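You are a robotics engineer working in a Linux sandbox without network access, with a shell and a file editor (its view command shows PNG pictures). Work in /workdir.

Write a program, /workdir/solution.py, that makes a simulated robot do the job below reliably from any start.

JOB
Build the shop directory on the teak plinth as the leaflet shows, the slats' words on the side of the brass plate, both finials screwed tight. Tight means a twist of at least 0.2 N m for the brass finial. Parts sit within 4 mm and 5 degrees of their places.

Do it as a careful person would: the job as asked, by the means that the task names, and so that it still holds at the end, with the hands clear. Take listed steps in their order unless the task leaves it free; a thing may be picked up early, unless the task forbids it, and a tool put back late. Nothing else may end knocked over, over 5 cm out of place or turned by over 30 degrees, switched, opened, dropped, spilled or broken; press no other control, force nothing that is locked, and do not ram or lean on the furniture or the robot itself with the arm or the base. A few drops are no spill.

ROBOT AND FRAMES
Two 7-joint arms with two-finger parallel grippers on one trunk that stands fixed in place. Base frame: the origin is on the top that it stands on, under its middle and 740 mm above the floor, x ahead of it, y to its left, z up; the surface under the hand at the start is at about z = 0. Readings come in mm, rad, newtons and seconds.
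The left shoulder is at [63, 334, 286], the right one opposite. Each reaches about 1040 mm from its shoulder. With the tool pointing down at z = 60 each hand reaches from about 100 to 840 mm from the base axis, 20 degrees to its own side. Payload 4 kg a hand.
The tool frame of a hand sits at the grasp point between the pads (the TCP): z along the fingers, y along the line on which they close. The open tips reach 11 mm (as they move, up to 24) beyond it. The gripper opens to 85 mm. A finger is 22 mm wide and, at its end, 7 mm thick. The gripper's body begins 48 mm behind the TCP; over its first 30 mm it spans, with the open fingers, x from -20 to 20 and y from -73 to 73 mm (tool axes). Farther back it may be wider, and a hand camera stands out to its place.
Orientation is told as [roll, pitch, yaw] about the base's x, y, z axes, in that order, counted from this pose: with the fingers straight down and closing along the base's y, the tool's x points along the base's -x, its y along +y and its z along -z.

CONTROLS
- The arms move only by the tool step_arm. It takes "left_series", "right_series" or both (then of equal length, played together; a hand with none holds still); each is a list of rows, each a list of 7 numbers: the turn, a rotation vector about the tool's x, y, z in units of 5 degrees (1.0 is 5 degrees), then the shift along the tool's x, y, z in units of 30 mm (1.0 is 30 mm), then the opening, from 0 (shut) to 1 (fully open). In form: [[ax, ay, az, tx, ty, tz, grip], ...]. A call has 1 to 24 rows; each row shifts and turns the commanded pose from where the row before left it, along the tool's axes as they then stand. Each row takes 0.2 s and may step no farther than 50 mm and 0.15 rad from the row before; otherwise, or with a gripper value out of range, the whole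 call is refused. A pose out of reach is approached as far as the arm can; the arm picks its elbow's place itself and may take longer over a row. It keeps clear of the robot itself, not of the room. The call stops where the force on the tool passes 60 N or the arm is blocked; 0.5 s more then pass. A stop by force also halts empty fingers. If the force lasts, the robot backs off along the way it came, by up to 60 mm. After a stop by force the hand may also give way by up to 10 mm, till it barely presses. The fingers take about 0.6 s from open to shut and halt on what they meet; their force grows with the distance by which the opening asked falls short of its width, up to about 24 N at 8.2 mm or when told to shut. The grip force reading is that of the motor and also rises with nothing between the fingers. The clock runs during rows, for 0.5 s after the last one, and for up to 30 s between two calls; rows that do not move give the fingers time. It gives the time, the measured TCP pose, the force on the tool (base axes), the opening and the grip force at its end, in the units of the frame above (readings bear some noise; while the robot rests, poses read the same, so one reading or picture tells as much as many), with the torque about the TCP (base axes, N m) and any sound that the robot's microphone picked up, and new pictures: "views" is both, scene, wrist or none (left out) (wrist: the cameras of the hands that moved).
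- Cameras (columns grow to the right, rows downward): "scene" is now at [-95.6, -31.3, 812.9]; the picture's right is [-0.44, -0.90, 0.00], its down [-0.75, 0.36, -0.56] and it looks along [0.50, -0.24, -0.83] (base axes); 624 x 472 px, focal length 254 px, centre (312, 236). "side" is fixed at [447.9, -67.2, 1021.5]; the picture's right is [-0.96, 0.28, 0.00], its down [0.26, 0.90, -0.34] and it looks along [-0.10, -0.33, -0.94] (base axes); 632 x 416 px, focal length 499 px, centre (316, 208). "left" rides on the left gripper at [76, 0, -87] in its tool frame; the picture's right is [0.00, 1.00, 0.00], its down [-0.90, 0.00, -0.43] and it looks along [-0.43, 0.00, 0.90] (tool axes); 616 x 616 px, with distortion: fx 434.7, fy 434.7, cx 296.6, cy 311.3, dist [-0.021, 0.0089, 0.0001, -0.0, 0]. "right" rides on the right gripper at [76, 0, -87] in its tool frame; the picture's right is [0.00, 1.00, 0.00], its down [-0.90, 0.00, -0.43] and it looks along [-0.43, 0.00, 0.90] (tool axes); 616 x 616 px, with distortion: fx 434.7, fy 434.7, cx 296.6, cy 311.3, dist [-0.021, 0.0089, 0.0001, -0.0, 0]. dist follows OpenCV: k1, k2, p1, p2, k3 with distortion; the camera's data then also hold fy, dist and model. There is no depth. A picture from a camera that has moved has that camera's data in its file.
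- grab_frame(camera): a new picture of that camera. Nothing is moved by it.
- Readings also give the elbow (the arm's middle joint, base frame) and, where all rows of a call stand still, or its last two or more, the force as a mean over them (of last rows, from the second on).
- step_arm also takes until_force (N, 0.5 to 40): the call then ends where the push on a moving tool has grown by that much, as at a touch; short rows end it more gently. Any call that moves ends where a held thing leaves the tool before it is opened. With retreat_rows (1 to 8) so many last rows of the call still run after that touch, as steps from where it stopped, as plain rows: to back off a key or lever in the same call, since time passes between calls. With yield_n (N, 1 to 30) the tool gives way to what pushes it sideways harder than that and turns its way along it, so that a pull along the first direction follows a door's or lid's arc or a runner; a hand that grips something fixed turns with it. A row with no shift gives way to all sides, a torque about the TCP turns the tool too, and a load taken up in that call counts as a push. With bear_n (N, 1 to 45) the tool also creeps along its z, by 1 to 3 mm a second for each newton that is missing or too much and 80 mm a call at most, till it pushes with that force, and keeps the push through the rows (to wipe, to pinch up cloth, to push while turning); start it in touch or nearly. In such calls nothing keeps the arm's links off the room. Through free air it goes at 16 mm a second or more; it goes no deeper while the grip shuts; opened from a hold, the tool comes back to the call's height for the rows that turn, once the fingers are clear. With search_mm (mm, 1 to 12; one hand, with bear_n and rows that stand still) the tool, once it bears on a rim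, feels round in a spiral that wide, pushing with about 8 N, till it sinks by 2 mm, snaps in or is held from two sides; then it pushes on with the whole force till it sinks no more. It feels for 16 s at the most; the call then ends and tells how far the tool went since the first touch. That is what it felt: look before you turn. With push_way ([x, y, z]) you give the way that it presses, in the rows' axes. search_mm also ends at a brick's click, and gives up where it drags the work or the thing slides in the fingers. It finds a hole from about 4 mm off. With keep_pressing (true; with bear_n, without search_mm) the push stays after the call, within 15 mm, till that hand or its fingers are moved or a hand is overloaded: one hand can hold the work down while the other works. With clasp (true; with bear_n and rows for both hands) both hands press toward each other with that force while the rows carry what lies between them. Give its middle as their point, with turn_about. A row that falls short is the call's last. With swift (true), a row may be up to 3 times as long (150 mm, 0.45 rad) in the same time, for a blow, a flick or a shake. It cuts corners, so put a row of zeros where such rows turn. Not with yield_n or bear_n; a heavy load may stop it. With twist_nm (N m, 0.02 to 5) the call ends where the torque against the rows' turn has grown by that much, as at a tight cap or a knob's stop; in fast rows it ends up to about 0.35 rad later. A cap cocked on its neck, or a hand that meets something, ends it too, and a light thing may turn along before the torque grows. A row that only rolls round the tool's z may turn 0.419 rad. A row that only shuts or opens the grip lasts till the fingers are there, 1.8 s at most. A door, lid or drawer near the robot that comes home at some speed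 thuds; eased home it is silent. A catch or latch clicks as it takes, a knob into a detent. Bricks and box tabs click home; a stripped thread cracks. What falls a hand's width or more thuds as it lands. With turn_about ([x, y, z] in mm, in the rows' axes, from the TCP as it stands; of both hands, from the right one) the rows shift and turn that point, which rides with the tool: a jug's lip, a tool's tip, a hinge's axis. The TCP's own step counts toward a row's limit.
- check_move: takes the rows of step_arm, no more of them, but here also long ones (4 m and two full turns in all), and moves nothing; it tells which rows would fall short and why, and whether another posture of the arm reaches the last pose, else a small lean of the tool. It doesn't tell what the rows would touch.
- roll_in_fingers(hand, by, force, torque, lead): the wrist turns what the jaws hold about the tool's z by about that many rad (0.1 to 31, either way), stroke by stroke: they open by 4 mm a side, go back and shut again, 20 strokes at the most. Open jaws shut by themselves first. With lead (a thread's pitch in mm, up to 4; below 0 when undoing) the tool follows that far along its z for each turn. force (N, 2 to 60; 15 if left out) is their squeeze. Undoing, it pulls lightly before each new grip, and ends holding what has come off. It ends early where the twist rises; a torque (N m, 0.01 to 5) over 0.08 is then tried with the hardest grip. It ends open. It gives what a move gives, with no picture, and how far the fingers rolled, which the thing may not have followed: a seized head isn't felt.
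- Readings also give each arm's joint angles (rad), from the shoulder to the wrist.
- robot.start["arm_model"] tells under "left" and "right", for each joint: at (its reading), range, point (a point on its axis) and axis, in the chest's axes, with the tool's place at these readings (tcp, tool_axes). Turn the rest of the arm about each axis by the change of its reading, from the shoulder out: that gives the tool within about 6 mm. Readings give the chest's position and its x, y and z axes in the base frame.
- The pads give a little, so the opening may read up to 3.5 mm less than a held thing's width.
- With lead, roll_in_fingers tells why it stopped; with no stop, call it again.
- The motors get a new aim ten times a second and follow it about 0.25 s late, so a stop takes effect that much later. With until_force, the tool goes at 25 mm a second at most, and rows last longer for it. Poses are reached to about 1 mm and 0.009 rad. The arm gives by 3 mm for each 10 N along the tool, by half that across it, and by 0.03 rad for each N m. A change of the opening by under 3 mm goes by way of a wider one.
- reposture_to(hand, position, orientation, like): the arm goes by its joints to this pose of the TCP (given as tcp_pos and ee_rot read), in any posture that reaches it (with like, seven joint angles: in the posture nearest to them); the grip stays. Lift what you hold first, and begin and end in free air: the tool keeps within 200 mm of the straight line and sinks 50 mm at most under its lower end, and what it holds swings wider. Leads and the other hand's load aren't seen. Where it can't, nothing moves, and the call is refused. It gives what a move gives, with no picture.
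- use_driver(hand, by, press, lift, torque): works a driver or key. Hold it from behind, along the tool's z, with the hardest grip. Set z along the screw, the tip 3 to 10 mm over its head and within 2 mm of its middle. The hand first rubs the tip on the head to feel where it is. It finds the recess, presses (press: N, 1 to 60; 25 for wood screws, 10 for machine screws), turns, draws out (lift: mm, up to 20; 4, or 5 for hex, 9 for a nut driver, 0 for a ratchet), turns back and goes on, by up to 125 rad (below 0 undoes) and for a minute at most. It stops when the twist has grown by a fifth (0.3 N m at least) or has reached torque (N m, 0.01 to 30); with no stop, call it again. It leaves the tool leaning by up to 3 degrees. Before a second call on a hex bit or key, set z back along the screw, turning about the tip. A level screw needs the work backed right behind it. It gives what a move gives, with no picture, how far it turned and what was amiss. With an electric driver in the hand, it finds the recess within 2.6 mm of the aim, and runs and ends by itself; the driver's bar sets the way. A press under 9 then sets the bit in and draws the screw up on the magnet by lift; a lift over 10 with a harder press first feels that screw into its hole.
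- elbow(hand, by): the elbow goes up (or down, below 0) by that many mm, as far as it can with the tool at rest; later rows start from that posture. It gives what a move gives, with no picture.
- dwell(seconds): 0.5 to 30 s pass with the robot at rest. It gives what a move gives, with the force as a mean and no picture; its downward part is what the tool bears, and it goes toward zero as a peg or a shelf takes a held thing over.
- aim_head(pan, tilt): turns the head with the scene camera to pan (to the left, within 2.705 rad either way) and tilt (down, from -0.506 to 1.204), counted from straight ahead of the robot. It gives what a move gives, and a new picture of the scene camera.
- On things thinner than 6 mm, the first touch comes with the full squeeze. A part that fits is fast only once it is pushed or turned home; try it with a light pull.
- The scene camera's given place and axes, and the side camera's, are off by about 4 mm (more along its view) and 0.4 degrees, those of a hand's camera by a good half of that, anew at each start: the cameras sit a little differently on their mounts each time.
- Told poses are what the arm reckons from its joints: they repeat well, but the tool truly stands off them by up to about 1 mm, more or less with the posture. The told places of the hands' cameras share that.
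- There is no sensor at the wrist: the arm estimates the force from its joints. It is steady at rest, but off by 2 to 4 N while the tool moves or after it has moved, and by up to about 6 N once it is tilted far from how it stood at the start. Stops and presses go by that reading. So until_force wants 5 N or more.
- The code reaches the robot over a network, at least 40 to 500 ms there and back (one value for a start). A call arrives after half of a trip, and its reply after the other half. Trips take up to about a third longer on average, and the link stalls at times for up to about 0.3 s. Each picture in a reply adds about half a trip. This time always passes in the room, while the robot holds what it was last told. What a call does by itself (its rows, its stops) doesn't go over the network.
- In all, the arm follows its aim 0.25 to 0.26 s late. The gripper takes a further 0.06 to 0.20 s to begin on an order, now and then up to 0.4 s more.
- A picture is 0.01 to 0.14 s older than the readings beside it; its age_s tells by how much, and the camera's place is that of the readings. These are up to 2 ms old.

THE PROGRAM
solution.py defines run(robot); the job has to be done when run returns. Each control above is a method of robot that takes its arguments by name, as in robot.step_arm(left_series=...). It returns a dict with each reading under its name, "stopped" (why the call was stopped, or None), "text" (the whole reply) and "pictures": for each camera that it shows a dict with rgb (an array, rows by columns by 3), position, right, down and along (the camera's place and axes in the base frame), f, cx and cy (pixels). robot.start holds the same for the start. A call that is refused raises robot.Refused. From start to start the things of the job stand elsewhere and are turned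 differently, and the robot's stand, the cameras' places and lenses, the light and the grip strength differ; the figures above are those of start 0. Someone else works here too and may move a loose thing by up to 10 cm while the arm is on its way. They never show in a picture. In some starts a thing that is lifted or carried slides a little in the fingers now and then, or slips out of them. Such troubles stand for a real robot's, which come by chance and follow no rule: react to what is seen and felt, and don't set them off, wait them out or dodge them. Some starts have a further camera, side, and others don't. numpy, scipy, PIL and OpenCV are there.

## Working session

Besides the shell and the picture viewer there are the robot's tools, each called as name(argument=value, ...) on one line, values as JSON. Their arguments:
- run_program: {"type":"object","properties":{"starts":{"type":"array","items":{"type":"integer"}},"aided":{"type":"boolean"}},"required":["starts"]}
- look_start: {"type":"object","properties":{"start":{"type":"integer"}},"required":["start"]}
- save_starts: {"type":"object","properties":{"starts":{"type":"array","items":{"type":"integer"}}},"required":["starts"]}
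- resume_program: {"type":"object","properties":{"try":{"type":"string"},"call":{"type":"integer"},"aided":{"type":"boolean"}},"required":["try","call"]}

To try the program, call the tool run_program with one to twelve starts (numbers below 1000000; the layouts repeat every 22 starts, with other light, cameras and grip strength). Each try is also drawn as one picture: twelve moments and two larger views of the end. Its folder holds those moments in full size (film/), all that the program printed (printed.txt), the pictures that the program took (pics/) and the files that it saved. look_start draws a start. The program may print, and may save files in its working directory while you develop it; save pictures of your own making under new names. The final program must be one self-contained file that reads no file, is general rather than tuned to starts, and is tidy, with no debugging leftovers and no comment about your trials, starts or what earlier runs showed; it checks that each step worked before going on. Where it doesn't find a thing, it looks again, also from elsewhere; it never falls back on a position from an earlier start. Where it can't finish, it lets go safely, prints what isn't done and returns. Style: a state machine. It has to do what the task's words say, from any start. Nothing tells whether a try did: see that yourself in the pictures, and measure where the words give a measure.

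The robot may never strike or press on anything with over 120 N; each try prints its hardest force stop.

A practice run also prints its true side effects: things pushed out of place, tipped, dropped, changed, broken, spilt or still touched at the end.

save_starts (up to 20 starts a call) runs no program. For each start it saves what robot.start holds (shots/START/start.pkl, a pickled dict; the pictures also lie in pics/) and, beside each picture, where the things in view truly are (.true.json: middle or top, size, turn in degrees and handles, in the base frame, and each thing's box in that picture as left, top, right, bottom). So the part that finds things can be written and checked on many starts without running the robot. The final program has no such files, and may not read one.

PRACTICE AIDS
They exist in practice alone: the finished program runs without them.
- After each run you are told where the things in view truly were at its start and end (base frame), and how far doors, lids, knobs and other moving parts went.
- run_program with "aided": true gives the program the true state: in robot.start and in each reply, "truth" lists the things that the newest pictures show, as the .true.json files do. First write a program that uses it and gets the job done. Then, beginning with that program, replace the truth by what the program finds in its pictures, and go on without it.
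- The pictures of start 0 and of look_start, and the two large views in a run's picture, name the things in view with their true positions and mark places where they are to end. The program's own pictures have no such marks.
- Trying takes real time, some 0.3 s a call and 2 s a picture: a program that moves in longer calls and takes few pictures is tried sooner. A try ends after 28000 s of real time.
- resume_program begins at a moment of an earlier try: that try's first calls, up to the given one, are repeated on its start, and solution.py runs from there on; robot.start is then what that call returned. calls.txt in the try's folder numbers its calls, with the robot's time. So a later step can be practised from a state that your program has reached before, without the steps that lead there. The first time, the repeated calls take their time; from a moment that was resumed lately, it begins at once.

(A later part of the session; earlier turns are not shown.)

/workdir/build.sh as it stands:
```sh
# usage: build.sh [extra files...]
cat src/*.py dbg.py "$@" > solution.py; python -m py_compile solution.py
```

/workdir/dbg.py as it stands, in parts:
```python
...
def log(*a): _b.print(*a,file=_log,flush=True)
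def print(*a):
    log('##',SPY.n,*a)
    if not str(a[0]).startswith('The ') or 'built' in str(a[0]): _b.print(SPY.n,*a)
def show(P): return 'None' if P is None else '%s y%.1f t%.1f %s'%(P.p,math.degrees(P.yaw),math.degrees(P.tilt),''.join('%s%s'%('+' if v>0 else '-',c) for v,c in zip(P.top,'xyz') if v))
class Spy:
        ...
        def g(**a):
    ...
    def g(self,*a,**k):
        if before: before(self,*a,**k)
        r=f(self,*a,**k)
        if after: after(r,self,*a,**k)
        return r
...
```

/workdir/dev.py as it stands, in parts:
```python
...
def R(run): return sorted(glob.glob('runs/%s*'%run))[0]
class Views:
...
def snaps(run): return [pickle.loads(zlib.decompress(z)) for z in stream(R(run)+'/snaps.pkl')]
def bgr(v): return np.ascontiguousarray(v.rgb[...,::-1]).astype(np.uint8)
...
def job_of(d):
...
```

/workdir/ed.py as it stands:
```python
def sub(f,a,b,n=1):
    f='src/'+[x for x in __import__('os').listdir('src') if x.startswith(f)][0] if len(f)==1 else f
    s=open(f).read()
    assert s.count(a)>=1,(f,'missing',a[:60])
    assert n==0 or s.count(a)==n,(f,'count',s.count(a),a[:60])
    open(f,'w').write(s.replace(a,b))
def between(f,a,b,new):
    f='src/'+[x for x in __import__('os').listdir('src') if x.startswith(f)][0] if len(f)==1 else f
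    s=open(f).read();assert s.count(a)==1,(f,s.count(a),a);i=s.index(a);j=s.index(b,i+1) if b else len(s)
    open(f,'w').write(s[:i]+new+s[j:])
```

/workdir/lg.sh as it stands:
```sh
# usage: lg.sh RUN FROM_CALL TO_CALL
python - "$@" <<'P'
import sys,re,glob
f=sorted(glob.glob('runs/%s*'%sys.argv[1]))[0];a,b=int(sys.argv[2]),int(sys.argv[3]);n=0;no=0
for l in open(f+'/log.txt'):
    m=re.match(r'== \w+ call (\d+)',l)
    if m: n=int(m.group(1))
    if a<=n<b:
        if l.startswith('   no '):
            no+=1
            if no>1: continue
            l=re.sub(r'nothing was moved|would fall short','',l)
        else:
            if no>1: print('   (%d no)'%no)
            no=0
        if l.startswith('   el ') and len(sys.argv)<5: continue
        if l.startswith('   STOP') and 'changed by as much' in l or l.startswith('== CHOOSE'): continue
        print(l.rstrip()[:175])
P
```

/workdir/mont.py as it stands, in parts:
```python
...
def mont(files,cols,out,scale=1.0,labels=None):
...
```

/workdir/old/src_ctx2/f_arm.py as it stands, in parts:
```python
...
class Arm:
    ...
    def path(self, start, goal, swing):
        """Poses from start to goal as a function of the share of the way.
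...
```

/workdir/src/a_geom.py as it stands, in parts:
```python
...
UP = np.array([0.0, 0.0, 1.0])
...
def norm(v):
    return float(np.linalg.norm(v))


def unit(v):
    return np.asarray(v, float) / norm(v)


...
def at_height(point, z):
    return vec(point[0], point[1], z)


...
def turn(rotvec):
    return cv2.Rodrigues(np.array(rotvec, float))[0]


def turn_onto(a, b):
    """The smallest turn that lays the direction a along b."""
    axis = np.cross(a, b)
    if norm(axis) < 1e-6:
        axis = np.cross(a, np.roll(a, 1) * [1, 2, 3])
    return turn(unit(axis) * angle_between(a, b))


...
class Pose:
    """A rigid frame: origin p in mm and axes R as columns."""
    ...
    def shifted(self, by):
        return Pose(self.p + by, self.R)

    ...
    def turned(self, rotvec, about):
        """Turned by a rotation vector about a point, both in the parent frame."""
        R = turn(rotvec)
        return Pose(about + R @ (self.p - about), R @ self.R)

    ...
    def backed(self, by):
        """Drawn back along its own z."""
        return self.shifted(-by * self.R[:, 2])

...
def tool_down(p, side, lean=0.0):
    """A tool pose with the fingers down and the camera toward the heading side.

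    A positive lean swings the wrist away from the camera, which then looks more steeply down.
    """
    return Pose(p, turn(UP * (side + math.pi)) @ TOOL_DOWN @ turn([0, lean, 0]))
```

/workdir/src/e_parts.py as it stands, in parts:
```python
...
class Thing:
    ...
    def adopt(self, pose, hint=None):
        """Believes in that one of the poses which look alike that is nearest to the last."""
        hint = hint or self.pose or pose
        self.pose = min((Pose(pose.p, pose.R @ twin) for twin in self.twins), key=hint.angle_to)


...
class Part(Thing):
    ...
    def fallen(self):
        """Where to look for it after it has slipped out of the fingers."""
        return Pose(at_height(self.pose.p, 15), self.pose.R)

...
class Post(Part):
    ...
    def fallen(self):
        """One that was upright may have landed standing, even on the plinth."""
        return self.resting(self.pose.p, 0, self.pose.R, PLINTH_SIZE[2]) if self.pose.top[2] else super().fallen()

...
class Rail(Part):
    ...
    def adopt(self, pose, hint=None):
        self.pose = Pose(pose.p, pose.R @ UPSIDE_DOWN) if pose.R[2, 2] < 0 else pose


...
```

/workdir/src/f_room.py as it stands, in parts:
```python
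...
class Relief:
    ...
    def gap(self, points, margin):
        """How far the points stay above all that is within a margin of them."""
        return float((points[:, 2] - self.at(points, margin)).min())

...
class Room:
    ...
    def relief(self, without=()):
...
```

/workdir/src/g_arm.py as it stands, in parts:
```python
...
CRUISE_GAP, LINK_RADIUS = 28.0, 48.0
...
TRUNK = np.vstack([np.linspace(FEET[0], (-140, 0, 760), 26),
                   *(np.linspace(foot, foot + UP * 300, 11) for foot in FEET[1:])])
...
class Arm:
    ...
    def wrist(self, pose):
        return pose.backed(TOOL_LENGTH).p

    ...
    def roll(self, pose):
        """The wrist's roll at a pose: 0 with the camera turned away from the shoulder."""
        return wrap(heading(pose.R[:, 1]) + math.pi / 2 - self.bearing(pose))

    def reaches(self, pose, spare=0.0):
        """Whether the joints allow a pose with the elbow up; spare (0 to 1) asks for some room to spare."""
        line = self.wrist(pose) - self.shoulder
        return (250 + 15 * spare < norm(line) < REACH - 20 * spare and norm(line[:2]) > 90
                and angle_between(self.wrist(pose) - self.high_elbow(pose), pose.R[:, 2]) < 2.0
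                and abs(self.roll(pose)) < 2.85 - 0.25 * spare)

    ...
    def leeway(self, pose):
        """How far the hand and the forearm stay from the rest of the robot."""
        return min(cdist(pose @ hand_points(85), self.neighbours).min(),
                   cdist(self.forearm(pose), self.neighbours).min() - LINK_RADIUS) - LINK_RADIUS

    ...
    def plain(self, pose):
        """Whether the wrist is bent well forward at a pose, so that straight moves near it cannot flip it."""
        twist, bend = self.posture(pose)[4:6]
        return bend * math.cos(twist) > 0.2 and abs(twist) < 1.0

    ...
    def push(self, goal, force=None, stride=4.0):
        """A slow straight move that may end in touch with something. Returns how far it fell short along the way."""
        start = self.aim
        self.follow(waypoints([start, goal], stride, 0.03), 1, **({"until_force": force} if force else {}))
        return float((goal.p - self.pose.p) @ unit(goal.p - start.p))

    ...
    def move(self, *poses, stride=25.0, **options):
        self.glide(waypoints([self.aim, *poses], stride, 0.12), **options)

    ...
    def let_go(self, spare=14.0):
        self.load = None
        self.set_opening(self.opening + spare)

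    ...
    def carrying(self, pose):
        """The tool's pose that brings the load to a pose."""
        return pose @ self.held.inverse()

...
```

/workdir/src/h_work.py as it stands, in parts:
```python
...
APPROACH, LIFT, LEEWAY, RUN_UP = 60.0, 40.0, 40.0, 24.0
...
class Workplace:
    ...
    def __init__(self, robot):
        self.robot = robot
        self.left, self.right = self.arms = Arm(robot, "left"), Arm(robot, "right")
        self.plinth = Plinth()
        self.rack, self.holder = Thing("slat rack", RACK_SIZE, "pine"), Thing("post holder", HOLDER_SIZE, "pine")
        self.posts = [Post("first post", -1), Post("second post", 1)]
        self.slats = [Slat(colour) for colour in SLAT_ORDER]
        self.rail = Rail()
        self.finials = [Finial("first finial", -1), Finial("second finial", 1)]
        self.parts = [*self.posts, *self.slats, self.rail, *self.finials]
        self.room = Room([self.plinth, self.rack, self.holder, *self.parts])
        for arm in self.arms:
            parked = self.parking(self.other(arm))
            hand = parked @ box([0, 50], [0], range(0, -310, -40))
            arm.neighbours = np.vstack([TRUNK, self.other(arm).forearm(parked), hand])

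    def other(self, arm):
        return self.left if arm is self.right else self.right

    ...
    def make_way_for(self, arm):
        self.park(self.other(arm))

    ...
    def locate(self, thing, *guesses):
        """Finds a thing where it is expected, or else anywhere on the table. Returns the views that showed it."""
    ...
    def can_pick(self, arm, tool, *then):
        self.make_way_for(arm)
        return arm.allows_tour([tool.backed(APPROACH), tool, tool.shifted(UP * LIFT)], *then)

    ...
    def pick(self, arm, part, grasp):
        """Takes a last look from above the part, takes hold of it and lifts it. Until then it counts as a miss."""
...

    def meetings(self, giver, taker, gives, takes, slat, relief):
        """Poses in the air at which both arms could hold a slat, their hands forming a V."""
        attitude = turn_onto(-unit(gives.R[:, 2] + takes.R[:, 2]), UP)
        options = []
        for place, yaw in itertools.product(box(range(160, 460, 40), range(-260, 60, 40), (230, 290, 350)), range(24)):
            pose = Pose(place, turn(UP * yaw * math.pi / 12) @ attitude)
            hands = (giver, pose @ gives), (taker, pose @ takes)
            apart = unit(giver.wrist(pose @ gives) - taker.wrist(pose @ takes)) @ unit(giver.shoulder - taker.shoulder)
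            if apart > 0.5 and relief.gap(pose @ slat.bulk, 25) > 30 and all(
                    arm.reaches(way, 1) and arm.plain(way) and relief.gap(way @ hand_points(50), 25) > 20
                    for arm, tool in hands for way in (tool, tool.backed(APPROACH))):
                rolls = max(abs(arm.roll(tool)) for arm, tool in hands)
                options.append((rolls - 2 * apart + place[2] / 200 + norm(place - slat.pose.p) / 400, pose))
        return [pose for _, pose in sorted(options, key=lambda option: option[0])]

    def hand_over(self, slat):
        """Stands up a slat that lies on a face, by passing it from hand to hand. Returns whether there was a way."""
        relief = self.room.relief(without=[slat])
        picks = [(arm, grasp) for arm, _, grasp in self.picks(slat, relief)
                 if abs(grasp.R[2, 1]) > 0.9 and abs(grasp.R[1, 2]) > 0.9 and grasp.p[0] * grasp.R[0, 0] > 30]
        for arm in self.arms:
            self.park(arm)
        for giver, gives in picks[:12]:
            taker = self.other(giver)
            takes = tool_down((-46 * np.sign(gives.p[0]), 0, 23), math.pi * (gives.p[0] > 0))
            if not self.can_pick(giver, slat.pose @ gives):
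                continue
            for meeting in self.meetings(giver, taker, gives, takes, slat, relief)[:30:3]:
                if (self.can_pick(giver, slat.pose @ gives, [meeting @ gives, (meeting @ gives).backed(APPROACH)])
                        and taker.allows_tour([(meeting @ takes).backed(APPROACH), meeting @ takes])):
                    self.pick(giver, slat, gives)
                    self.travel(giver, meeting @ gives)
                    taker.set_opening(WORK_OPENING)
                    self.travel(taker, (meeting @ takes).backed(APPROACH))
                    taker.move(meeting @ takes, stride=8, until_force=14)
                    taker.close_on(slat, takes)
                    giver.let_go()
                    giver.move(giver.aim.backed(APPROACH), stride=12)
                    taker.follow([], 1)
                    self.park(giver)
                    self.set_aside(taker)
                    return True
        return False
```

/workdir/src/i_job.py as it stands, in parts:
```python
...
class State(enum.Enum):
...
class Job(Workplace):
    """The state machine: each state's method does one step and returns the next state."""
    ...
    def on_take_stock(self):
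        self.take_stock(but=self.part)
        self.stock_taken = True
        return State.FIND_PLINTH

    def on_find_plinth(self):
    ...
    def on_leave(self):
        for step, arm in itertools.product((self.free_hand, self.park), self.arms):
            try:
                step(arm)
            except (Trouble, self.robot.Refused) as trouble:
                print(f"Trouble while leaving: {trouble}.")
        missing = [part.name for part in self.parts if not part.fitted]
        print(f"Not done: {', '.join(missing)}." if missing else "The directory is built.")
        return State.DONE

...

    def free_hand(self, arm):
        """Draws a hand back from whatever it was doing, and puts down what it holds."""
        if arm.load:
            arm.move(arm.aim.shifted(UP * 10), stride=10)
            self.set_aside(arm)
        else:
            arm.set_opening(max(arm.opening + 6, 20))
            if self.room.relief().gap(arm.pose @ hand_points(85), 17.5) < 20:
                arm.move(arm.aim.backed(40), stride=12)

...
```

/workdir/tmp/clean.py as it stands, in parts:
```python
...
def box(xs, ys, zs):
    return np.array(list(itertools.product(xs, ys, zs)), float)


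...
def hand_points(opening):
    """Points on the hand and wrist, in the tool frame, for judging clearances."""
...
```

```bash
cd /workdir; sh lg.sh 034_start70013 0 420 | cut -c1-170 | head -70
```

```text
== RECOVER call 147 t=285 cpu=0 second post
== FIND_PLINTH call 149 t=288 cpu=0 second post
   view 0 call 155 right [ 298.5 -430.9  234.7] lean9 roll-74
   view 1 call 162 right [ 336.2 -296.   234.9] lean9 roll57
  fit plinth [ 315.6 -363.5   19.5] y-16.1 t0.0 +z m0.70 from [ 317.3 -363.6   19.5] y-16.0 t0.0 +z
== LOCATE call 162 t=312 cpu=1 second post
   view 2 call 168 right [ 384.6 -371.5  261.2] lean6 roll-52
   view 3 call 171 right [ 380.4 -396.2  261.3] lean6 roll52
  fit second post [ 476.9 -408.9   50. ] y154.9 t0.0 -x m0.97 from [ 391.5 -385.4  102.4] y163.9 t0.0 +z
   view 4 call 174 right [ 462.1 -347.8  286.9] lean6 roll100
   view 5 call 181 right [ 484.2 -441.7  226.1] lean6 roll-59
  fit second post [ 475.5 -408.6   47.9] y117.1 t4.9 -x m0.98 from [ 476.9 -408.9   50. ] y154.9 t0.0 -x
== PLAN call 181 t=352 cpu=5 second post
== REGRASP call 182 t=355 cpu=5 second post
  pick right second post grasp [-13.8   0.   -0.8] lean4
   view 6 call 188 right [ 473.9 -412.6  121.5] lean4 roll-3
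   push 191 [ 475.5 -410.1   61.5] short -0.2 F [-1.1  0.1 -1.1]
  picked 193 21.9
  put right [ 455.  -515.    11.5] y-22.5 t0.0 -x lean3
   push 196 [ 454.5 -515.5   24.8] short 0.4 F [ 0.2  0.7 -1.4]
== LOCATE call 198 t=384 cpu=6 second post
   view 7 call 203 right [ 443.2 -544.2  184.1] lean6 roll-80
   TEXT 209 right hand out of reach, approached as far as the arm can: row 1
   view 8 call 210 right [ 466.8 -485.9  184.4] lean6 roll83
  fit second post [ 456.1 -516.6   11. ] y-22.5 t0.0 -x m0.96 from [ 455. -515.   11.] y-22.5 t0.0 -x
== PLAN call 210 t=405 cpu=7 second post
== REGRASP call 211 t=408 cpu=7 second post
  pick right second post grasp [-14.1  -0.   -9. ] lean38
   view 9 call 217 right [ 481.5 -527.    72.1] lean38 roll1
   push 220 [ 448.3 -512.8   25.2] short 0.5 F [-0.4 -0.6  0.6]
  picked 222 21.9
  put right [ 455. -515.   94.] y-67.5 t0.0 +z lean52
   hop 226 right True [ 449.3 -501.3  105.2] lean52
   push 227 [ 449.3 -501.8   85.7] short 1.5 F [0.8 1.9 0.6]
== LOCATE call 229 t=449 cpu=8 second post
   TEXT 231 right hand out of reach, approached as far as the arm can: row 1
   hop 236 right True [ 452.1 -500.2  253.6] lean6
   view 10 call 237 right [ 451.9 -500.4  253.5] lean6 roll-52
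   view 11 call 241 right [ 441.7 -522.5  253.2] lean6 roll53
  fit second post [ 455.3 -515.8   93.7] y112.6 t0.0 +z m0.88 from [ 455. -515.   94.] y-67.5 t0.0 +z
== PLAN call 241 t=473 cpu=8 second post
== FIT call 243 t=476 cpu=8 second post
  pick right second post grasp [ 0.  0. 74.] lean0
   view 12 call 247 right [ 455.1 -515.9  227.8] lean0 roll47
   push 250 [ 455.1 -515.9  167.3] short -0.4 F [ 1.  -0.9  0.5]
  picked 252 21.9
   view 13 call 253 right [ 455.2 -515.5  207.6] lean0 roll47
   lift slide [0. 0. 0.]
   view 14 call 256 right [ 391.8 -385.9  256.9] lean0 roll83
   view 15 call 258 right [ 388.5 -395.2  235.9] lean0 roll84
   view 16 call 260 right [ 391.5 -388.1  236.3] lean0 roll83
   view 17 call 262 right [ 393.3 -381.6  236.8] lean0 roll82
   load share 0.86 d [ 0.1  1.2 -2.2] [-0.4 -0.2  0. ]
   plinth [ 315.6 -363.2   19.5] y-16.0 t0.0 +z socket d [ 0.  -0.2  0. ]
   peck touch [ 391.8 -383.3  208.5]
   steered 265 foot cam-0.16 side0.46 dz4.0
   push 266 [ 390.7 -383.5  199.8] short 0.1 F [-1.3 -0.5 -1.7] foot cam-0.06 side0.49 dz-8.7
   pecked True
   push 267 [ 391.3 -383.7  176.6] short 3.7 F [-0.7  1.   7.3]
== LOCATE call 269 t=520 cpu=9 second post
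   view 18 call 274 right [ 384.1 -371.2  260.8] lean6 roll-52
   view 19 call 277 right [ 380.2 -395.9  260.7] lean6 roll52
  fit second post [ 391.9 -385.   103.6] y164.0 t0.0 +z m0.90 from [ 391.5 -385.   102.4] y164.0 t0.0 +z
## 277 The second post is in place.
== LEAVE call 277 t=536 cpu=9 second post
## 282 Not done: blue slat, yellow slat, green slat, white slat, red slat, black slat, top rail, first finial, second finial.
END call 282 t 546.6 cpu 9.553386227
```

resume_program(try="032_start70013", call=805)

```text
start 70013: the program ran to its end; ended at 2234 s after 344 calls; force stops 0; side effects: none; picture: runs/035_start70013/film.png
truly, at the start (base frame, mm): teak plinth middle [315.0, -363.0, 20.0], turned -16.0 degrees; top rail middle [509.0, -632.0, 7.0], turned -32.0 degrees; grooved post middle [604.0, -456.0, 112.0], turned -73.0 degrees; grooved post middle [628.0, -532.0, 112.0], turned -73.0 degrees; name slat middle [163.0, -67.0, 21.0], turned -39.0 degrees; name slat middle [110.0, -132.0, 21.0], turned -39.0 degrees; name slat middle [243.0, 30.0, 21.0], turned -39.0 degrees; name slat middle [190.0, -35.0, 21.0], turned -39.0 degrees; name slat middle [137.0, -100.0, 21.0], turned -39.0 degrees; name slat middle [217.0, -2.0, 21.0], turned -39.0 degrees; brass finial middle [363.0, -567.0, 12.0], turned -39.0 degrees; brass finial middle [600.0, -616.0, 12.0], turned -38.0 degrees; post holder middle [616.0, -494.0, 16.0], turned -73.0 degrees; directory leaflet middle [498.0, -162.0, 133.0], turned -40.0 degrees
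truly, at the end (base frame, mm): teak plinth middle [317.0, -364.0, 20.0], turned -16.0 degrees; top rail middle [509.0, -632.0, 7.0], turned -32.0 degrees; grooved post middle [241.0, -342.0, 115.0], turned -16.0 degrees; grooved post middle [174.0, -39.0, 23.0], turned 50.0 degrees; name slat middle [320.0, -367.0, 52.0], turned -18.0 degrees; name slat middle [317.0, -367.0, 78.0], turned -18.0 degrees; name slat middle [318.0, -368.0, 104.0], turned -19.0 degrees; name slat middle [344.0, -617.0, 3.0], turned 20.0 degrees; name slat middle [125.0, -90.0, 21.0], turned -40.0 degrees; name slat middle [217.0, -2.0, 21.0], turned -40.0 degrees; brass finial middle [380.0, -571.0, 12.0], turned -22.0 degrees; brass finial middle [600.0, -616.0, 12.0], turned -38.0 degrees
885 Trouble: the fingers met something on their way to the white slat.
950 Trouble: the fingers met something on their way to the white slat.
990 Trouble: the fingers did not get hold of the white slat.
1064 Trouble: the left arm did not get where it should (stopped in row 7 (left hand): the force on the tool changed by as much as was asked; the commanded pose now lies on the row's line, as far along as the tool got).
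1120 Trouble: the right arm did not get where it should (it fell short).
1121 Trouble: the left arm did not get where it should (stopped in row 3 (right hand): the arm was blocked (hand on the other arm); the commanded pose is now the measured one).
1133 Trouble: the left arm did not get where it should (it fell short).
1146 Trouble: the left arm did not get where it should (it fell short).
1149 Not done: white slat, red slat, black slat, top rail, first finial, second finial.
```

```bash
cd /workdir; cp old/clean_032.py solution.py; sh lg.sh 035_start70013 0 1200 | grep -v "^   view\|  stock\|   hop" | cut -c1-190 | head -130; python - <<'E'
from dev import *
A=Views('034_start70013');B=Views('035_start70013')
ids=[2,3]+[i for i,d in enumerate(B.d) if d['n']>1040][:6]
mont([bgr(A[i]) for i in (0,1,2,3)]+[bgr(B[i]) for i in ids],4,'tmp/a.png',0.55,['34-%d'%i for i in range(4)]+['35-%d c%d'%(i,B.d[i]['n']) for i in ids])
E
```

```text
== RECOVER call 805 t=1547 cpu=1 white slat
== FIND_PLINTH call 807 t=1550 cpu=1 white slat
  fit plinth [ 317.  -362.4   19.5] y-15.7 t0.0 +z m0.74 from [ 317.3 -363.6   19.5] y-16.0 t0.0 +z
== LOCATE call 824 t=1583 cpu=2 white slat
  fit white slat [189.5 -34.5  21. ] y140.5 t0.0 +z m0.99 from [191.  -34.5  15. ] y140.7 t0.0 +z
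   read white slat False [189.5 -34.5  21. ] y-39.5 t0.0 +z
== PLAN call 830 t=1594 cpu=2 white slat
== REGRASP call 831 t=1597 cpu=2 white slat
  pick right white slat grasp [ 0.   0.  20.7] lean0
   push 841 [189.9 -35.5  42.1] short 0.4 F [-1.5  1.  -1.6]
  picked 843 5.9
  put right [ 305. -515.   13.] y-157.5 t0.0 +z lean0
   TEXT 851 right hand out of reach, approached as far as the arm can: row 1
   push 852 [ 305.  -516.2   62.1] short 28.9 F [-4.1 -1.6  3. ]
== LOCATE call 854 t=1640 cpu=3 white slat
  fit white slat [ 364.5 -474.2   56. ] y75.5 t34.4 +y m0.79 from [ 305. -515.   13.] y-157.5 t0.0 +z
  fit white slat [ 363.8 -476.2   50.8] y75.5 t21.1 +y m0.74 from [ 364.5 -474.2   56. ] y75.5 t34.4 +y
   read white slat False [ 363.8 -476.2   50.8] y-104.5 t21.1 +y
== PLAN call 872 t=1678 cpu=8 white slat
== REGRASP call 873 t=1681 cpu=8 white slat
  pick right white slat grasp [38.4 13.   0. ] lean14
   push 885 [ 361.7 -517.7   76.9] short 24.4 F [-2.5  0.6  4.2]
## 885 Trouble: the fingers met something on their way to the white slat.
== RECOVER call 885 t=1700 cpu=9 white slat
== TAKE_STOCK call 888 t=1706 cpu=9 white slat
  SURVEY
   TEXT 898 right hand out of reach, approached as far as the arm can: row 1
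   TEXT 908 right hand out of reach, approached as far as the arm can: row 1
   TEXT 912 right hand out of reach, approached as far as the arm can: row 1
== FIND_PLINTH call 915 t=1754 cpu=12 white slat
  fit plinth [ 317.  -362.6   19.5] y-15.5 t0.0 +z m0.74 from [ 317.  -362.4   19.5] y-15.7 t0.0 +z
== LOCATE call 925 t=1773 cpu=12 white slat
  fit white slat [ 364.1 -476.7   50.7] y-104.4 t20.3 +y m0.73 from [ 363.8 -476.2   50.8] y-104.5 t21.1 +y
   read white slat True [ 364.1 -476.7   50.7] y-104.4 t20.3 -y
== PLAN call 936 t=1798 cpu=13 white slat
== REGRASP call 937 t=1801 cpu=13 white slat
  pick right white slat grasp [ 52.5 -13.    0. ] lean14
   push 950 [ 358.  -531.4   71.7] short 22.7 F [-1.8  0.4  0.3]
## 950 Trouble: the fingers met something on their way to the white slat.
== RECOVER call 950 t=1820 cpu=14 white slat
== FIND_PLINTH call 953 t=1825 cpu=14 white slat
  fit plinth [ 317.  -362.7   19.5] y-15.5 t0.0 +z m0.74 from [ 317.  -362.6   19.5] y-15.5 t0.0 +z
== LOCATE call 964 t=1843 cpu=15 white slat
  fit white slat [ 364.  -477.4   50.5] y-104.4 t20.3 -y m0.75 from [ 364.1 -476.7   50.7] y-104.4 t20.3 -y
   read white slat False [ 364.  -477.4   50.5] y75.6 t20.3 +y
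== PLAN call 975 t=1868 cpu=15 white slat
== REGRASP call 976 t=1871 cpu=15 white slat
  pick right white slat grasp [-43.1  13.4  -0. ] lean24
   push 988 [ 356.  -522.5   53.3] short 1.4 F [-0.4 -2.8  4.3]
   STOP 989 stopped in row 1 (right hand): the held thing left the tool; the commanded pose is now the
## 990 Trouble: the fingers did not get hold of the white slat.
== RECOVER call 990 t=1894 cpu=16 white slat
== TAKE_STOCK call 993 t=1899 cpu=16 white slat
  SURVEY
   TEXT 1002 right hand out of reach, approached as far as the arm can: row 1
   TEXT 1010 right hand out of reach, approached as far as the arm can: row 1
   TEXT 1014 right hand out of reach, approached as far as the arm can: row 1
== FIND_PLINTH call 1021 t=1951 cpu=21 white slat
  fit plinth [ 317.  -362.5   19.5] y-15.6 t0.0 +z m0.73 from [ 317.  -362.7   19.5] y-15.5 t0.0 +z
== LOCATE call 1031 t=1971 cpu=21 white slat
  fit white slat [ 366.1 -473.4   48.6] y78.7 t19.0 +y m0.77 from [ 364.  -477.4   50.5] y75.6 t20.3 +y
   read white slat False [ 366.1 -473.4   48.6] y78.7 t19.0 +y
== PLAN call 1042 t=1993 cpu=22 white slat
== REGRASP call 1043 t=1996 cpu=22 white slat
  pick right white slat grasp [-39.1  13.1  -0. ] lean14
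   push 1055 [ 354.6 -513.    53.2] short 0.5 F [-0.1  1.6 -0.5]
  picked 1057 22.4
   TEXT 1059 the right upper arm leant on something, up to 13 N
   TEXT 1060 the right upper arm leant on something, up to 11 N
   TEXT 1061 the right upper arm leant on something, up to 10 N
   TEXT 1062 the right upper arm leant on something, up to 10 N
   TEXT 1063 the right upper arm leant on something, up to 10 N
   TEXT 1064 the right upper arm leant on something, up to 25 N
## 1064 Trouble: the left arm did not get where it should (stopped in row 7 (left hand): the force on the tool changed by as much as was asked; the commanded pose now lies on 
== RECOVER call 1064 t=2045 cpu=23 white slat
   TEXT 1065 the right upper arm leant on something, up to 8 N
   TEXT 1066 the right upper arm leant on something, up to 9 N
   TEXT 1067 the right upper arm leant on something, up to 5 N
   push 1068 [ 200.7 -248.3  197.2] short 177.2 F [-0.7  2.2  0.4]
   TEXT 1069 heard: thud, thud
== FIND_PLINTH call 1070 t=2060 cpu=23 white slat
  fit plinth [ 317.  -363.3   19.5] y-15.8 t0.0 +z m0.77 from [ 317.  -362.5   19.5] y-15.6 t0.0 +z
== LOCATE call 1086 t=2091 cpu=24 white slat
  fit white slat [ 193.  -223.2   19. ] y54.3 t12.3 +y m0.91 from [ 159.9 -256.   194.5] y-155.1 t45.1 +z
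  fit white slat [ 194.4 -223.2   15.5] y53.3 t0.0 +y m0.85 from [ 193.  -223.2   19. ] y54.3 t12.3 +y
   read white slat False [ 194.4 -223.2   15.5] y-126.7 t0.0 +y
== PLAN call 1100 t=2142 cpu=27 white slat
== REGRASP call 1102 t=2152 cpu=27 white slat
  pick left white slat grasp [37.4 12.6  0. ] lean20
   push 1112 [ 173.6 -253.9   28.2] short 0.2 F [-0.1  0.3 -2. ]
  picked 1114 21.9
## 1120 Trouble: the right arm did not get where it should (it fell short).
== RECOVER call 1120 t=2190 cpu=29 white slat
   STOP 1121 stopped in row 3 (right hand): the arm was blocked (hand on the other arm); the commanded
## 1121 Trouble: the left arm did not get where it should (stopped in row 3 (right hand): the arm was blocked (hand on the other arm); the commanded pose is now the measured o
== RECOVER call 1121 t=2192 cpu=29 white slat
   no 1123 left hand : row 2, 3, 4, 5, 6 (row 2: the arm would meet the other arm; short by 53.0 mm and 0.367 rad; no clear posture reaches the last pose from here;
   (8 no)
   push 1131 [156.9 -87.8 290. ] short 270.0 F [-1.4  1.  -5.9]
   TEXT 1132 heard: thud
## 1133 Trouble: the left arm did not get where it should (it fell short).
== RECOVER call 1133 t=2204 cpu=29 white slat
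== TAKE_STOCK call 1135 t=2206 cpu=29 white slat
  SURVEY
   TEXT 1136 right hand out of reach, approached as far as the arm can: row 1
   TEXT 1143 right hand out of reach, approached as far as the arm can: row 1
## 1146 Trouble: the left arm did not get where it should (it fell short).
== LEAVE call 1146 t=2228 cpu=29 white slat
## 1149 Not done: white slat, red slat, black slat, top rail, first finial, second finial.
END call 1149 t 2233.8 cpu 29.346409565
```

View /workdir/tmp/a.png

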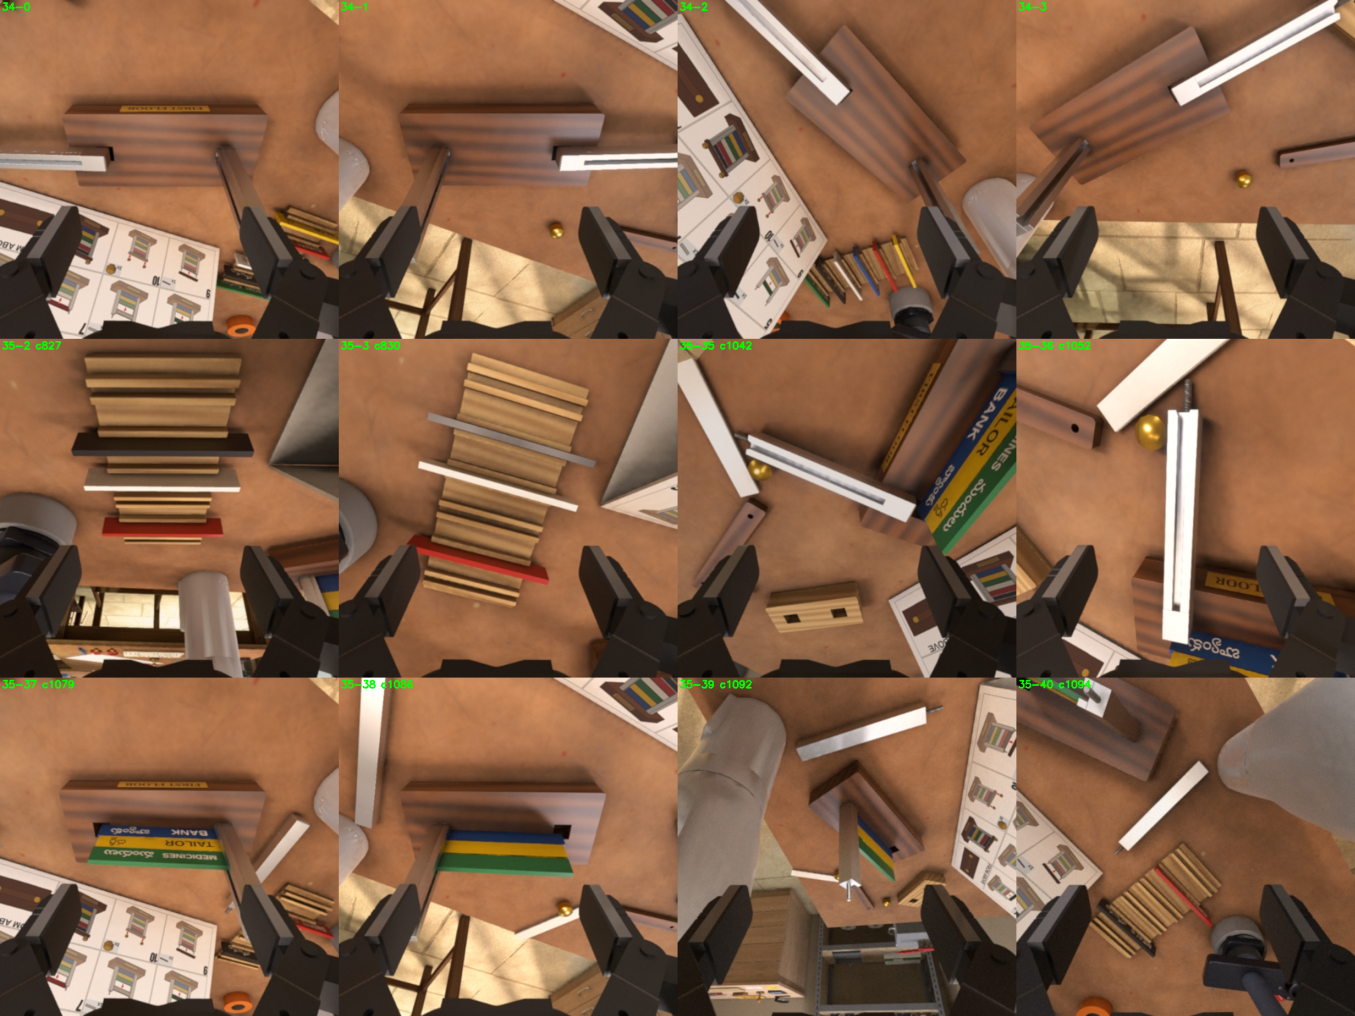

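```bash
cd /workdir; sh lg.sh 035_start70013 1043 1070 x | cut -c1-200 | tail -32; echo; sh lg.sh 035_start70013 1102 1135 x | cut -c1-200; grep -l "leant on" runs/0[23]*/log.txt; grep -h "leant on" runs/02[5-9]*/log.txt | cut -c1-120 | head -20
```

```text
   push 1055 [ 354.6 -513.    53.2] short 0.5 F [-0.1  1.6 -0.5]
   el 1056 step right tcp [ 355. -513.   54.] roll-69 elbow [ 196. -476.  656.] swivel -6 [-45.  28. -11. 137. -18.   1. -50.]
   el 1057 step right tcp [ 355. -513.   93.] roll-69 elbow [ 167. -433.  680.] swivel -3 [-42.  21.  -6. 135. -17.  11. -52.]
  picked 1057 22.4
   el 1058 step right tcp [ 354. -513.  343.] roll-69 elbow [  29. -315.  705.] swivel -0 [-35.  -5.   2. 106.  -6.  65. -66.]
   TEXT 1059 the right upper arm leant on something, up to 13 N
   el 1059 repo right tcp [ 201. -250.  338.] roll48 elbow [  27. -318.  705.] swivel -0 [-28.  -5.   4. 123. -28.  98.  54.]
   TEXT 1060 the right upper arm leant on something, up to 11 N
   el 1060 step right tcp [ 199. -248.  295.] roll45 elbow [  52. -332.  707.] swivel -0 [-28.  -1.   4. 129. -27.  90.  57.]
   hop 1060 right True [ 200.  -250.6  293. ] lean45
   TEXT 1061 the right upper arm leant on something, up to 10 N
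   el 1061 step left tcp [160. 219. 470.] roll0 elbow [-34. 445. 679.] swivel -1 [ 49. -21.   0.  92.   0. 109.   2.]
   TEXT 1062 the right upper arm leant on something, up to 10 N
   el 1062 repo left tcp [263.   8. 410.] roll-17 elbow [ 46. 373. 704.] swivel -1 [65. -6. -5. 99. 17. 68. 17.]
   TEXT 1063 the right upper arm leant on something, up to 10 N
   el 1063 repo left tcp [ 101. -224.  355.] roll-51 elbow [ 64. 271. 702.] swivel 1 [ 91.   8.  -3. 106.  35.  27.  31.]
   hop 1063 left True [ 101.7 -224.2  355.8] lean45
   TEXT 1064 the right upper arm leant on something, up to 25 N
   el 1064 step left tcp [ 111. -244.  339.] roll-52 elbow [ 64. 247. 698.] swivel 1 [ 91.  11.  -1. 106.  38.  23.  27.]
## 1064 Trouble: the left arm did not get where it should (stopped in row 7 (left hand): the force on the tool changed by as much as was asked; the commanded pose now lies on 
== RECOVER call 1064 t=2045 cpu=23 white slat
   TEXT 1065 the right upper arm leant on something, up to 8 N
   el 1065 step left tcp [ 111. -244.  339.] roll-52 elbow [ 64. 247. 698.] swivel 1 [ 91.  11.  -1. 106.  38.  23.  28.]
   TEXT 1066 the right upper arm leant on something, up to 9 N
   el 1066 step right tcp [ 201. -248.  305.] roll44 elbow [  45. -328.  706.] swivel -0 [-28.  -2.   4. 127. -27.  91.  55.]
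   TEXT 1067 the right upper arm leant on something, up to 5 N
   el 1067 step right tcp [ 200. -248.  214.] roll45 elbow [ 125. -371.  700.] swivel 1 [-28.  10.   4. 138. -29.  72.  68.]
   el 1068 step right tcp [ 201. -248.  197.] roll45 elbow [ 142. -381.  695.] swivel 1 [-28.  13.   4. 139. -30.  68.  70.]
   push 1068 [ 200.7 -248.3  197.2] short 177.2 F [-0.7  2.2  0.4]
   TEXT 1069 heard: thud, thud
   el 1069 step right tcp [ 200. -248.  197.] roll45 elbow [ 142. -380.  696.] swivel 1 [-28.  13.   4. 139. -30.  68.  70.]
   el 1070 step right tcp [ 214. -290.  239.] roll51 elbow [ 121. -374.  700.] swivel 1 [-32.  10.   7. 130. -25.  81.  67.]

== REGRASP call 1102 t=2152 cpu=27 white slat
  pick left white slat grasp [37.4 12.6  0. ] lean20
   el 1106 step left tcp [160. 219. 490.] roll-0 elbow [-32. 440. 682.] swivel -1 [ 48. -20.   0.  88.   0. 112.   2.]
   el 1107 repo left tcp [ 184. -236.  130.] roll-58 elbow [160.  82. 611.] swivel 0 [ 69.  39.   1.  88. -25.  45.  75.]
   el 1108 step left tcp [ 184. -237.   84.] roll-58 elbow [174.  64. 591.] swivel 2 [ 68.  43.  -1.  90. -27.  39.  78.]
   hop 1108 left True [ 184.4 -236.7   84.5] lean20
   view 43 call 1109 left [ 184.4 -236.8   84.3] lean20 roll-58
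   el 1110 step left tcp [ 184. -237.   84.] roll-58 elbow [174.  64. 591.] swivel 2 [ 68.  43.  -1.  90. -27.  39.  78.]
   el 1111 step left tcp [ 180. -246.   56.] roll-57 elbow [179.  47. 574.] swivel 2 [ 68.  47.  -2.  89. -27.  36.  78.]
   el 1112 step left tcp [ 174. -254.   28.] roll-56 elbow [183.  31. 555.] swivel 3 [ 69.  50.  -3.  89. -27.  33.  78.]
   push 1112 [ 173.6 -253.9   28.2] short 0.2 F [-0.1  0.3 -2. ]
   el 1113 step left tcp [ 174. -254.   29.] roll-56 elbow [184.  32. 555.] swivel 4 [ 68.  50.  -3.  89. -27.  33.  78.]
   el 1114 step left tcp [ 174. -254.   68.] roll-56 elbow [169.  47. 577.] swivel 1 [ 70.  46.  -1.  88. -27.  38.  77.]
  picked 1114 21.9
   el 1115 step left tcp [ 173. -254.  113.] roll-56 elbow [159.  66. 598.] swivel 1 [ 71.  42.   1.  86. -25.  43.  74.]
   el 1116 repo left tcp [190. -86. 414.] roll3 elbow [107. 294. 702.] swivel 0 [ 42.   8.   0.  95. -46.  79.   8.]
   el 1117 step left tcp [190. -86. 290.] roll3 elbow [147. 261. 692.] swivel 1 [ 41.  15.  -2. 111. -52.  64.  25.]
   hop 1117 left True [189.8 -85.8 289.3] lean45
   el 1120 step right tcp [212. -85. 396.] roll-15 elbow [-110. -440.  655.] swivel 39 [ 31. -28. -40. 118.  18.  58.  17.]
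## 1120 Trouble: the right arm did not get where it should (it fell short).
== RECOVER call 1120 t=2190 cpu=29 white slat
   el 1121 step left tcp [155. -88. 294.] roll3 elbow [111. 283. 701.] swivel 1 [ 47.  10.  -4. 113. -48.  56.  22.]
   STOP 1121 stopped in row 3 (right hand): the arm was blocked (hand on the other arm); the commanded
## 1121 Trouble: the left arm did not get where it should (stopped in row 3 (right hand): the arm was blocked (hand on the other arm); the commanded pose is now the measured o
== RECOVER call 1121 t=2192 cpu=29 white slat
   el 1122 step left tcp [154. -86. 299.] roll3 elbow [110. 285. 701.] swivel 1 [ 46.   9.  -4. 113. -47.  58.  21.]
   no 1123 left hand : row 2, 3, 4, 5, 6 (row 2: the arm would meet the other arm; short by 53.0 mm and 0.367 rad; no clear posture reaches the last pose from here;
   (8 no)
   el 1131 step left tcp [157. -88. 290.] roll2 elbow [114. 281. 700.] swivel 1 [ 46.  10.  -4. 114. -48.  56.  23.]
   push 1131 [156.9 -87.8 290. ] short 270.0 F [-1.4  1.  -5.9]
   TEXT 1132 heard: thud
   el 1132 step left tcp [157. -88. 289.] roll2 elbow [114. 281. 700.] swivel 1 [ 46.  10.  -4. 114. -48.  56.  24.]
   el 1133 step left tcp [166. -62. 315.] roll2 elbow [101. 295. 703.] swivel 1 [ 46.   7.  -4. 108. -38.  64.  14.]
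## 1133 Trouble: the left arm did not get where it should (it fell short).
== RECOVER call 1133 t=2204 cpu=29 white slat
   el 1134 step left tcp [166. -62. 314.] roll2 elbow [102. 295. 703.] swivel 1 [ 46.   8.  -4. 108. -39.  64.  14.]
   el 1135 step right tcp [224. -74. 426.] roll-14 elbow [-101. -435.  660.] swivel 36 [ 31. -27. -37. 113.  18.  60.  17.]
runs/021_start37/log.txt
runs/022_start30/log.txt
runs/023_start30/log.txt
runs/023_start9/log.txt
runs/028_start224/log.txt
runs/035_start70013/log.txt
   TEXT 768 the right upper arm leant on something, up to 9 N
   TEXT 778 the left upper arm leant on something, up to 27 N
   TEXT 779 the left upper arm leant on something, up to 6 N
   TEXT 780 the left upper arm leant on something, up to 6 N
   TEXT 781 the left upper arm leant on something, up to 6 N
```

```bash
cd /workdir; cat > t76.py <<'E'
from dev import *
# hand-overs in past runs: state at REGRASP of a slat lying on a face
cases=[]
for r in sorted(glob.glob('runs/02[589]_*')+glob.glob('runs/035*')):
    try: ss=snaps(os.path.basename(r)) if 0 else snaps(r[5:])
    except Exception as e: continue
    for d in ss:
        if d['state']=='REGRASP' and 'slat' in (d['part'] or '') and abs(d['things'][d['part']][0][1][2,1])>0.8: cases.append((r[5:],d))
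pickle.dump(cases,open('tmp/ho.pkl','wb'));print(len(cases))
for name,d in cases:
    job=job_of(d);s=job.part;rel=job.room.relief(without=[s])
    picks=[(arm,g) for arm,_,g in job.picks(s,rel) if abs(g.R[2,1])>0.9 and abs(g.R[1,2])>0.9 and g.p[0]*g.R[0,0]>30]
    if not picks: print(name,d['n'],'no picks');continue
    giver,gives=picks[0];taker=job.other(giver);takes=tool_down((-46*np.sign(gives.p[0]),0,23),math.pi*(gives.p[0]>0))
    ms=job.meetings(giver,taker,gives,takes,s,rel)
    def info(m):
        rad=[min(norm((a.wrist(w)-a.shoulder)[:2]) for w in (t,t.backed(APPROACH))) for a,t in((giver,m@gives),(taker,m@takes))]
        lee=[min(a.leeway(w) for w in (t,t.backed(APPROACH))) for a,t in((giver,m@gives),(taker,m@takes))]
        return np.r_[rad,lee,cdist(m@s.bulk,TRUNK).min()]
    I=np.array([info(m) for m in ms])
    print(name,d['n'],giver.side,len(ms),ms and ms[0].p,len(ms) and np.round(I[0]),[int(((I[:,:2].min(1)>r)&(I[:,2:4].min(1)>20)&(I[:,4]>90)).sum()) for r in (90,120,150,180)] if ms else '')
E
time python t76.py
```

```text
17
025_start14 592 no picks
025_start14 638 no picks
025_start14 682 no picks
025_start29 528 right 291 [160. -60. 290.] [322. 266. 162. -37. 184.] [247, 229, 207, 180]
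025_start34 324 right 104 [ 160. -100.  290.] [139. 421.  40. 165. 159.] [88, 87, 81, 77]
025_start42 459 right 190 [160. -60. 290.] [137. 370.  25. 183. 156.] [156, 155, 147, 140]
028_start224 385 right 130 [ 160. -100.  290.] [139. 421.  40. 165. 159.] [114, 113, 106, 101]
028_start224 649 right 217 [160. -60. 290.] [141. 370.  25. 183. 156.] [183, 180, 173, 163]
028_start224 728 right 96 [ 160. -100.  290.] [132. 414.  44. 173. 158.] [86, 84, 79, 77]
028_start239 484 left 209 [ 160. -220.  290.] [344. 268.  -9. 104.  75.] [169, 152, 134, 113]
028_start239 546 left 171 [ 200. -220.  290.] [355. 285.  32. 132. 104.] [134, 129, 118, 97]
029_start447 194 right 113 [ 160. -100.  290.] [139. 421.  40. 165. 159.] [97, 96, 89, 85]
035_start70013 873 right 154 [160. -60. 290.] [161. 390.  19. 186. 157.] [127, 122, 116, 109]
035_start70013 937 right 339 [ 160. -260.  290.] [235. 345.  66.  35.  46.] [290, 276, 251, 221]
035_start70013 976 right 339 [ 160. -260.  290.] [235. 345.  66.  35.  46.] [290, 276, 251, 221]
035_start70013 1043 right 331 [ 160. -260.  290.] [242. 350.  71.  33.  46.] [275, 261, 240, 211]
035_start70013 1102 left 15 [160. -60. 290.] [367. 142. 186.  29. 166.] [12, 5, 2, 2]
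real	0m12.895s
user	0m12.390s
sys	0m0.136s
```

```bash
cd /workdir; python - <<'E'
from ed import *
between('h','''    def meetings(self, giver''','''    def hand_over(self''','''    def meetings(self, giver, taker, gives, takes, slat, relief):
        """Poses in the air at which both arms could hold a slat, their hands forming a V. The least cramped first."""
        attitude = turn_onto(-unit(gives.R[:, 2] + takes.R[:, 2]), UP)
        options = []
        for place, yaw in itertools.product(box(range(160, 460, 40), range(-260, 60, 40), (230, 290, 350)), range(24)):
            pose = Pose(place, turn(UP * yaw * math.pi / 12) @ attitude)
            hands = (giver, pose @ gives), (taker, pose @ takes)
            apart = unit(giver.wrist(pose @ gives) - taker.wrist(pose @ takes)) @ unit(giver.shoulder - taker.shoulder)
            if (apart > 0.5 and relief.gap(pose @ slat.bulk, 25) > 30
                    and cdist(pose @ slat.bulk, TRUNK).min() > LINK_RADIUS + LEEWAY
                    and all(arm.reaches(way, 1) and arm.plain(way) and relief.gap(way @ hand_points(50), 25) > 20
                            and arm.leeway(way) > LEEWAY / 2
                            for arm, tool in hands for way in (tool, tool.backed(APPROACH)))):
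                rolls = max(abs(arm.roll(tool)) for arm, tool in hands)
                radius = min(norm((arm.wrist(tool.backed(APPROACH)) - arm.shoulder)[:2]) for arm, tool in hands)
                options.append((rolls - 2 * apart + place[2] / 200 + norm(place - slat.pose.p) / 400
                                + max(0.0, 190 - radius) / 50, pose))
        return [pose for _, pose in sorted(options, key=lambda option: option[0])]

''')
sub('i','''        for arm in self.arms:
            self.free_hand(arm)
        return State.FIND''','''        for arm in self.empty_first():
            self.free_hand(arm)
        return State.FIND''')
sub('i','itertools.product((self.free_hand, self.park), self.arms)','itertools.product((self.free_hand, self.park), self.empty_first())')
sub('i','''    def free_hand(self, arm):
        """Draws a hand back from whatever it was doing, and puts down what it holds."""
        if arm.load:
''','''    def empty_first(self):
        return sorted(self.arms, key=lambda arm: arm.load is not None)

    def free_hand(self, arm):
        """Draws a hand back from whatever it was doing, and puts down what it holds."""
        if arm.load:
            self.make_way_for(arm)
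''')
E
python t76.py | tail -14
cat > ex_chan.py <<'E'
TIME_CAP=900
def run(robot):
    global SPY,JOB
    SPY=Spy(robot);JOB=job=Job(SPY);JOB.state=''
    def until_fit(part):
        job.part,job.troubles,job.rounds=part,0,0
        part.adopt(part.pose,job.plinth.pose)
        state=State.LOCATE
        while state not in (State.FIT,State.LEAVE):
            try: state=getattr(job,'on_'+state.name.lower())()
            except (Trouble,robot.Refused) as t:
                print('Trouble',t);job.troubles+=1;state=State.RECOVER if job.troubles<=4 else State.LEAVE
            if state is State.CHOOSE: state=State.LOCATE
        print('RESULT',part.name,state.name,show(part.pose))
    try:
        job.on_take_stock();job.on_find_plinth()
        by={s.colour:s for s in job.slats}
        k=int(abs(job.plinth.pose.p[0])/7)%4
        s,n=[(by['white'],by['black']),(by['blue'],by['red']),(by['green'],by['black']),(by['blue'],by['white'])][k]
        if norm(job.plinth.pose.p[:2]-[315,-363])<12: s,n=by['white'],by['black']
        print('CASE',s.name,n.name)
        job.part=s;job.locate(s);job.locate(n)
        way=unit(at_height(n.pose.p-s.pose.p,0));way=s.pose.R[:,1]*np.sign(s.pose.R[:,1]@way)
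        for arm,pose,grasp in job.picks(s,job.room.relief(without=[s])):
            if job.can_pick(arm,pose@grasp): break
        start=s.pose;job.pick(arm,s,grasp)
        goal=Pose(at_height(start.p+13*way,31),start.R).turned(np.cross(UP,way)*0.3,at_height(start.p+13*way,31))
        arm.move(arm.carrying(goal).shifted(UP*15),stride=10);arm.push(arm.carrying(goal),force=10)
        arm.let_go(10);arm.move(arm.aim.backed(60),stride=12)
        s.pose=s.fallen()
        until_fit(s)
        for o in job.slats:
            if o is not s and o.handled: until_fit(o)
    except Exception:
        log(traceback.format_exc());_b.print(traceback.format_exc()[-600:])
    log('END call',SPY.n,'t',SPY.last['time_s'],'cpu',time.process_time())
E
sh build.sh ex_chan.py
```

```text
025_start29 528 right 248 [ 200. -180.  290.] [291. 299. 147.  33. 131.] [247, 229, 207, 180]
025_start34 324 right 88 [ 160. -100.  290.] [139. 421.  40. 165. 159.] [88, 87, 81, 77]
025_start42 459 right 156 [ 400. -260.  230.] [501. 421. 239. 190. 275.] [156, 155, 147, 140]
028_start224 385 right 114 [ 160. -100.  290.] [139. 421.  40. 165. 159.] [114, 113, 106, 101]
028_start224 649 right 183 [160. -60. 290.] [141. 370.  25. 183. 156.] [183, 180, 173, 163]
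028_start224 728 right 86 [ 160. -100.  290.] [132. 414.  44. 173. 158.] [86, 84, 79, 77]
028_start239 484 left 169 [ 200. -180.  290.] [298. 301.  37. 152. 131.] [169, 152, 134, 113]
028_start239 546 left 136 [ 200. -220.  290.] [355. 285.  32. 132. 104.] [134, 129, 118, 97]
029_start447 194 right 97 [ 160. -100.  290.] [139. 421.  40. 165. 159.] [97, 96, 89, 85]
035_start70013 873 right 129 [ 240. -260.  290.] [250. 355.  35. 166. 121.] [127, 122, 116, 109]
035_start70013 937 right 292 [ 240. -260.  290.] [340. 382. 157.  47. 122.] [290, 276, 251, 221]
035_start70013 976 right 292 [ 240. -260.  290.] [340. 383. 157.  47. 122.] [290, 276, 251, 221]
035_start70013 1043 right 276 [ 280. -260.  290.] [386. 391. 199.  58. 161.] [275, 261, 240, 211]
035_start70013 1102 left 12 [160. -60. 290.] [367. 142. 186.  29. 166.] [12, 5, 2, 2]
```

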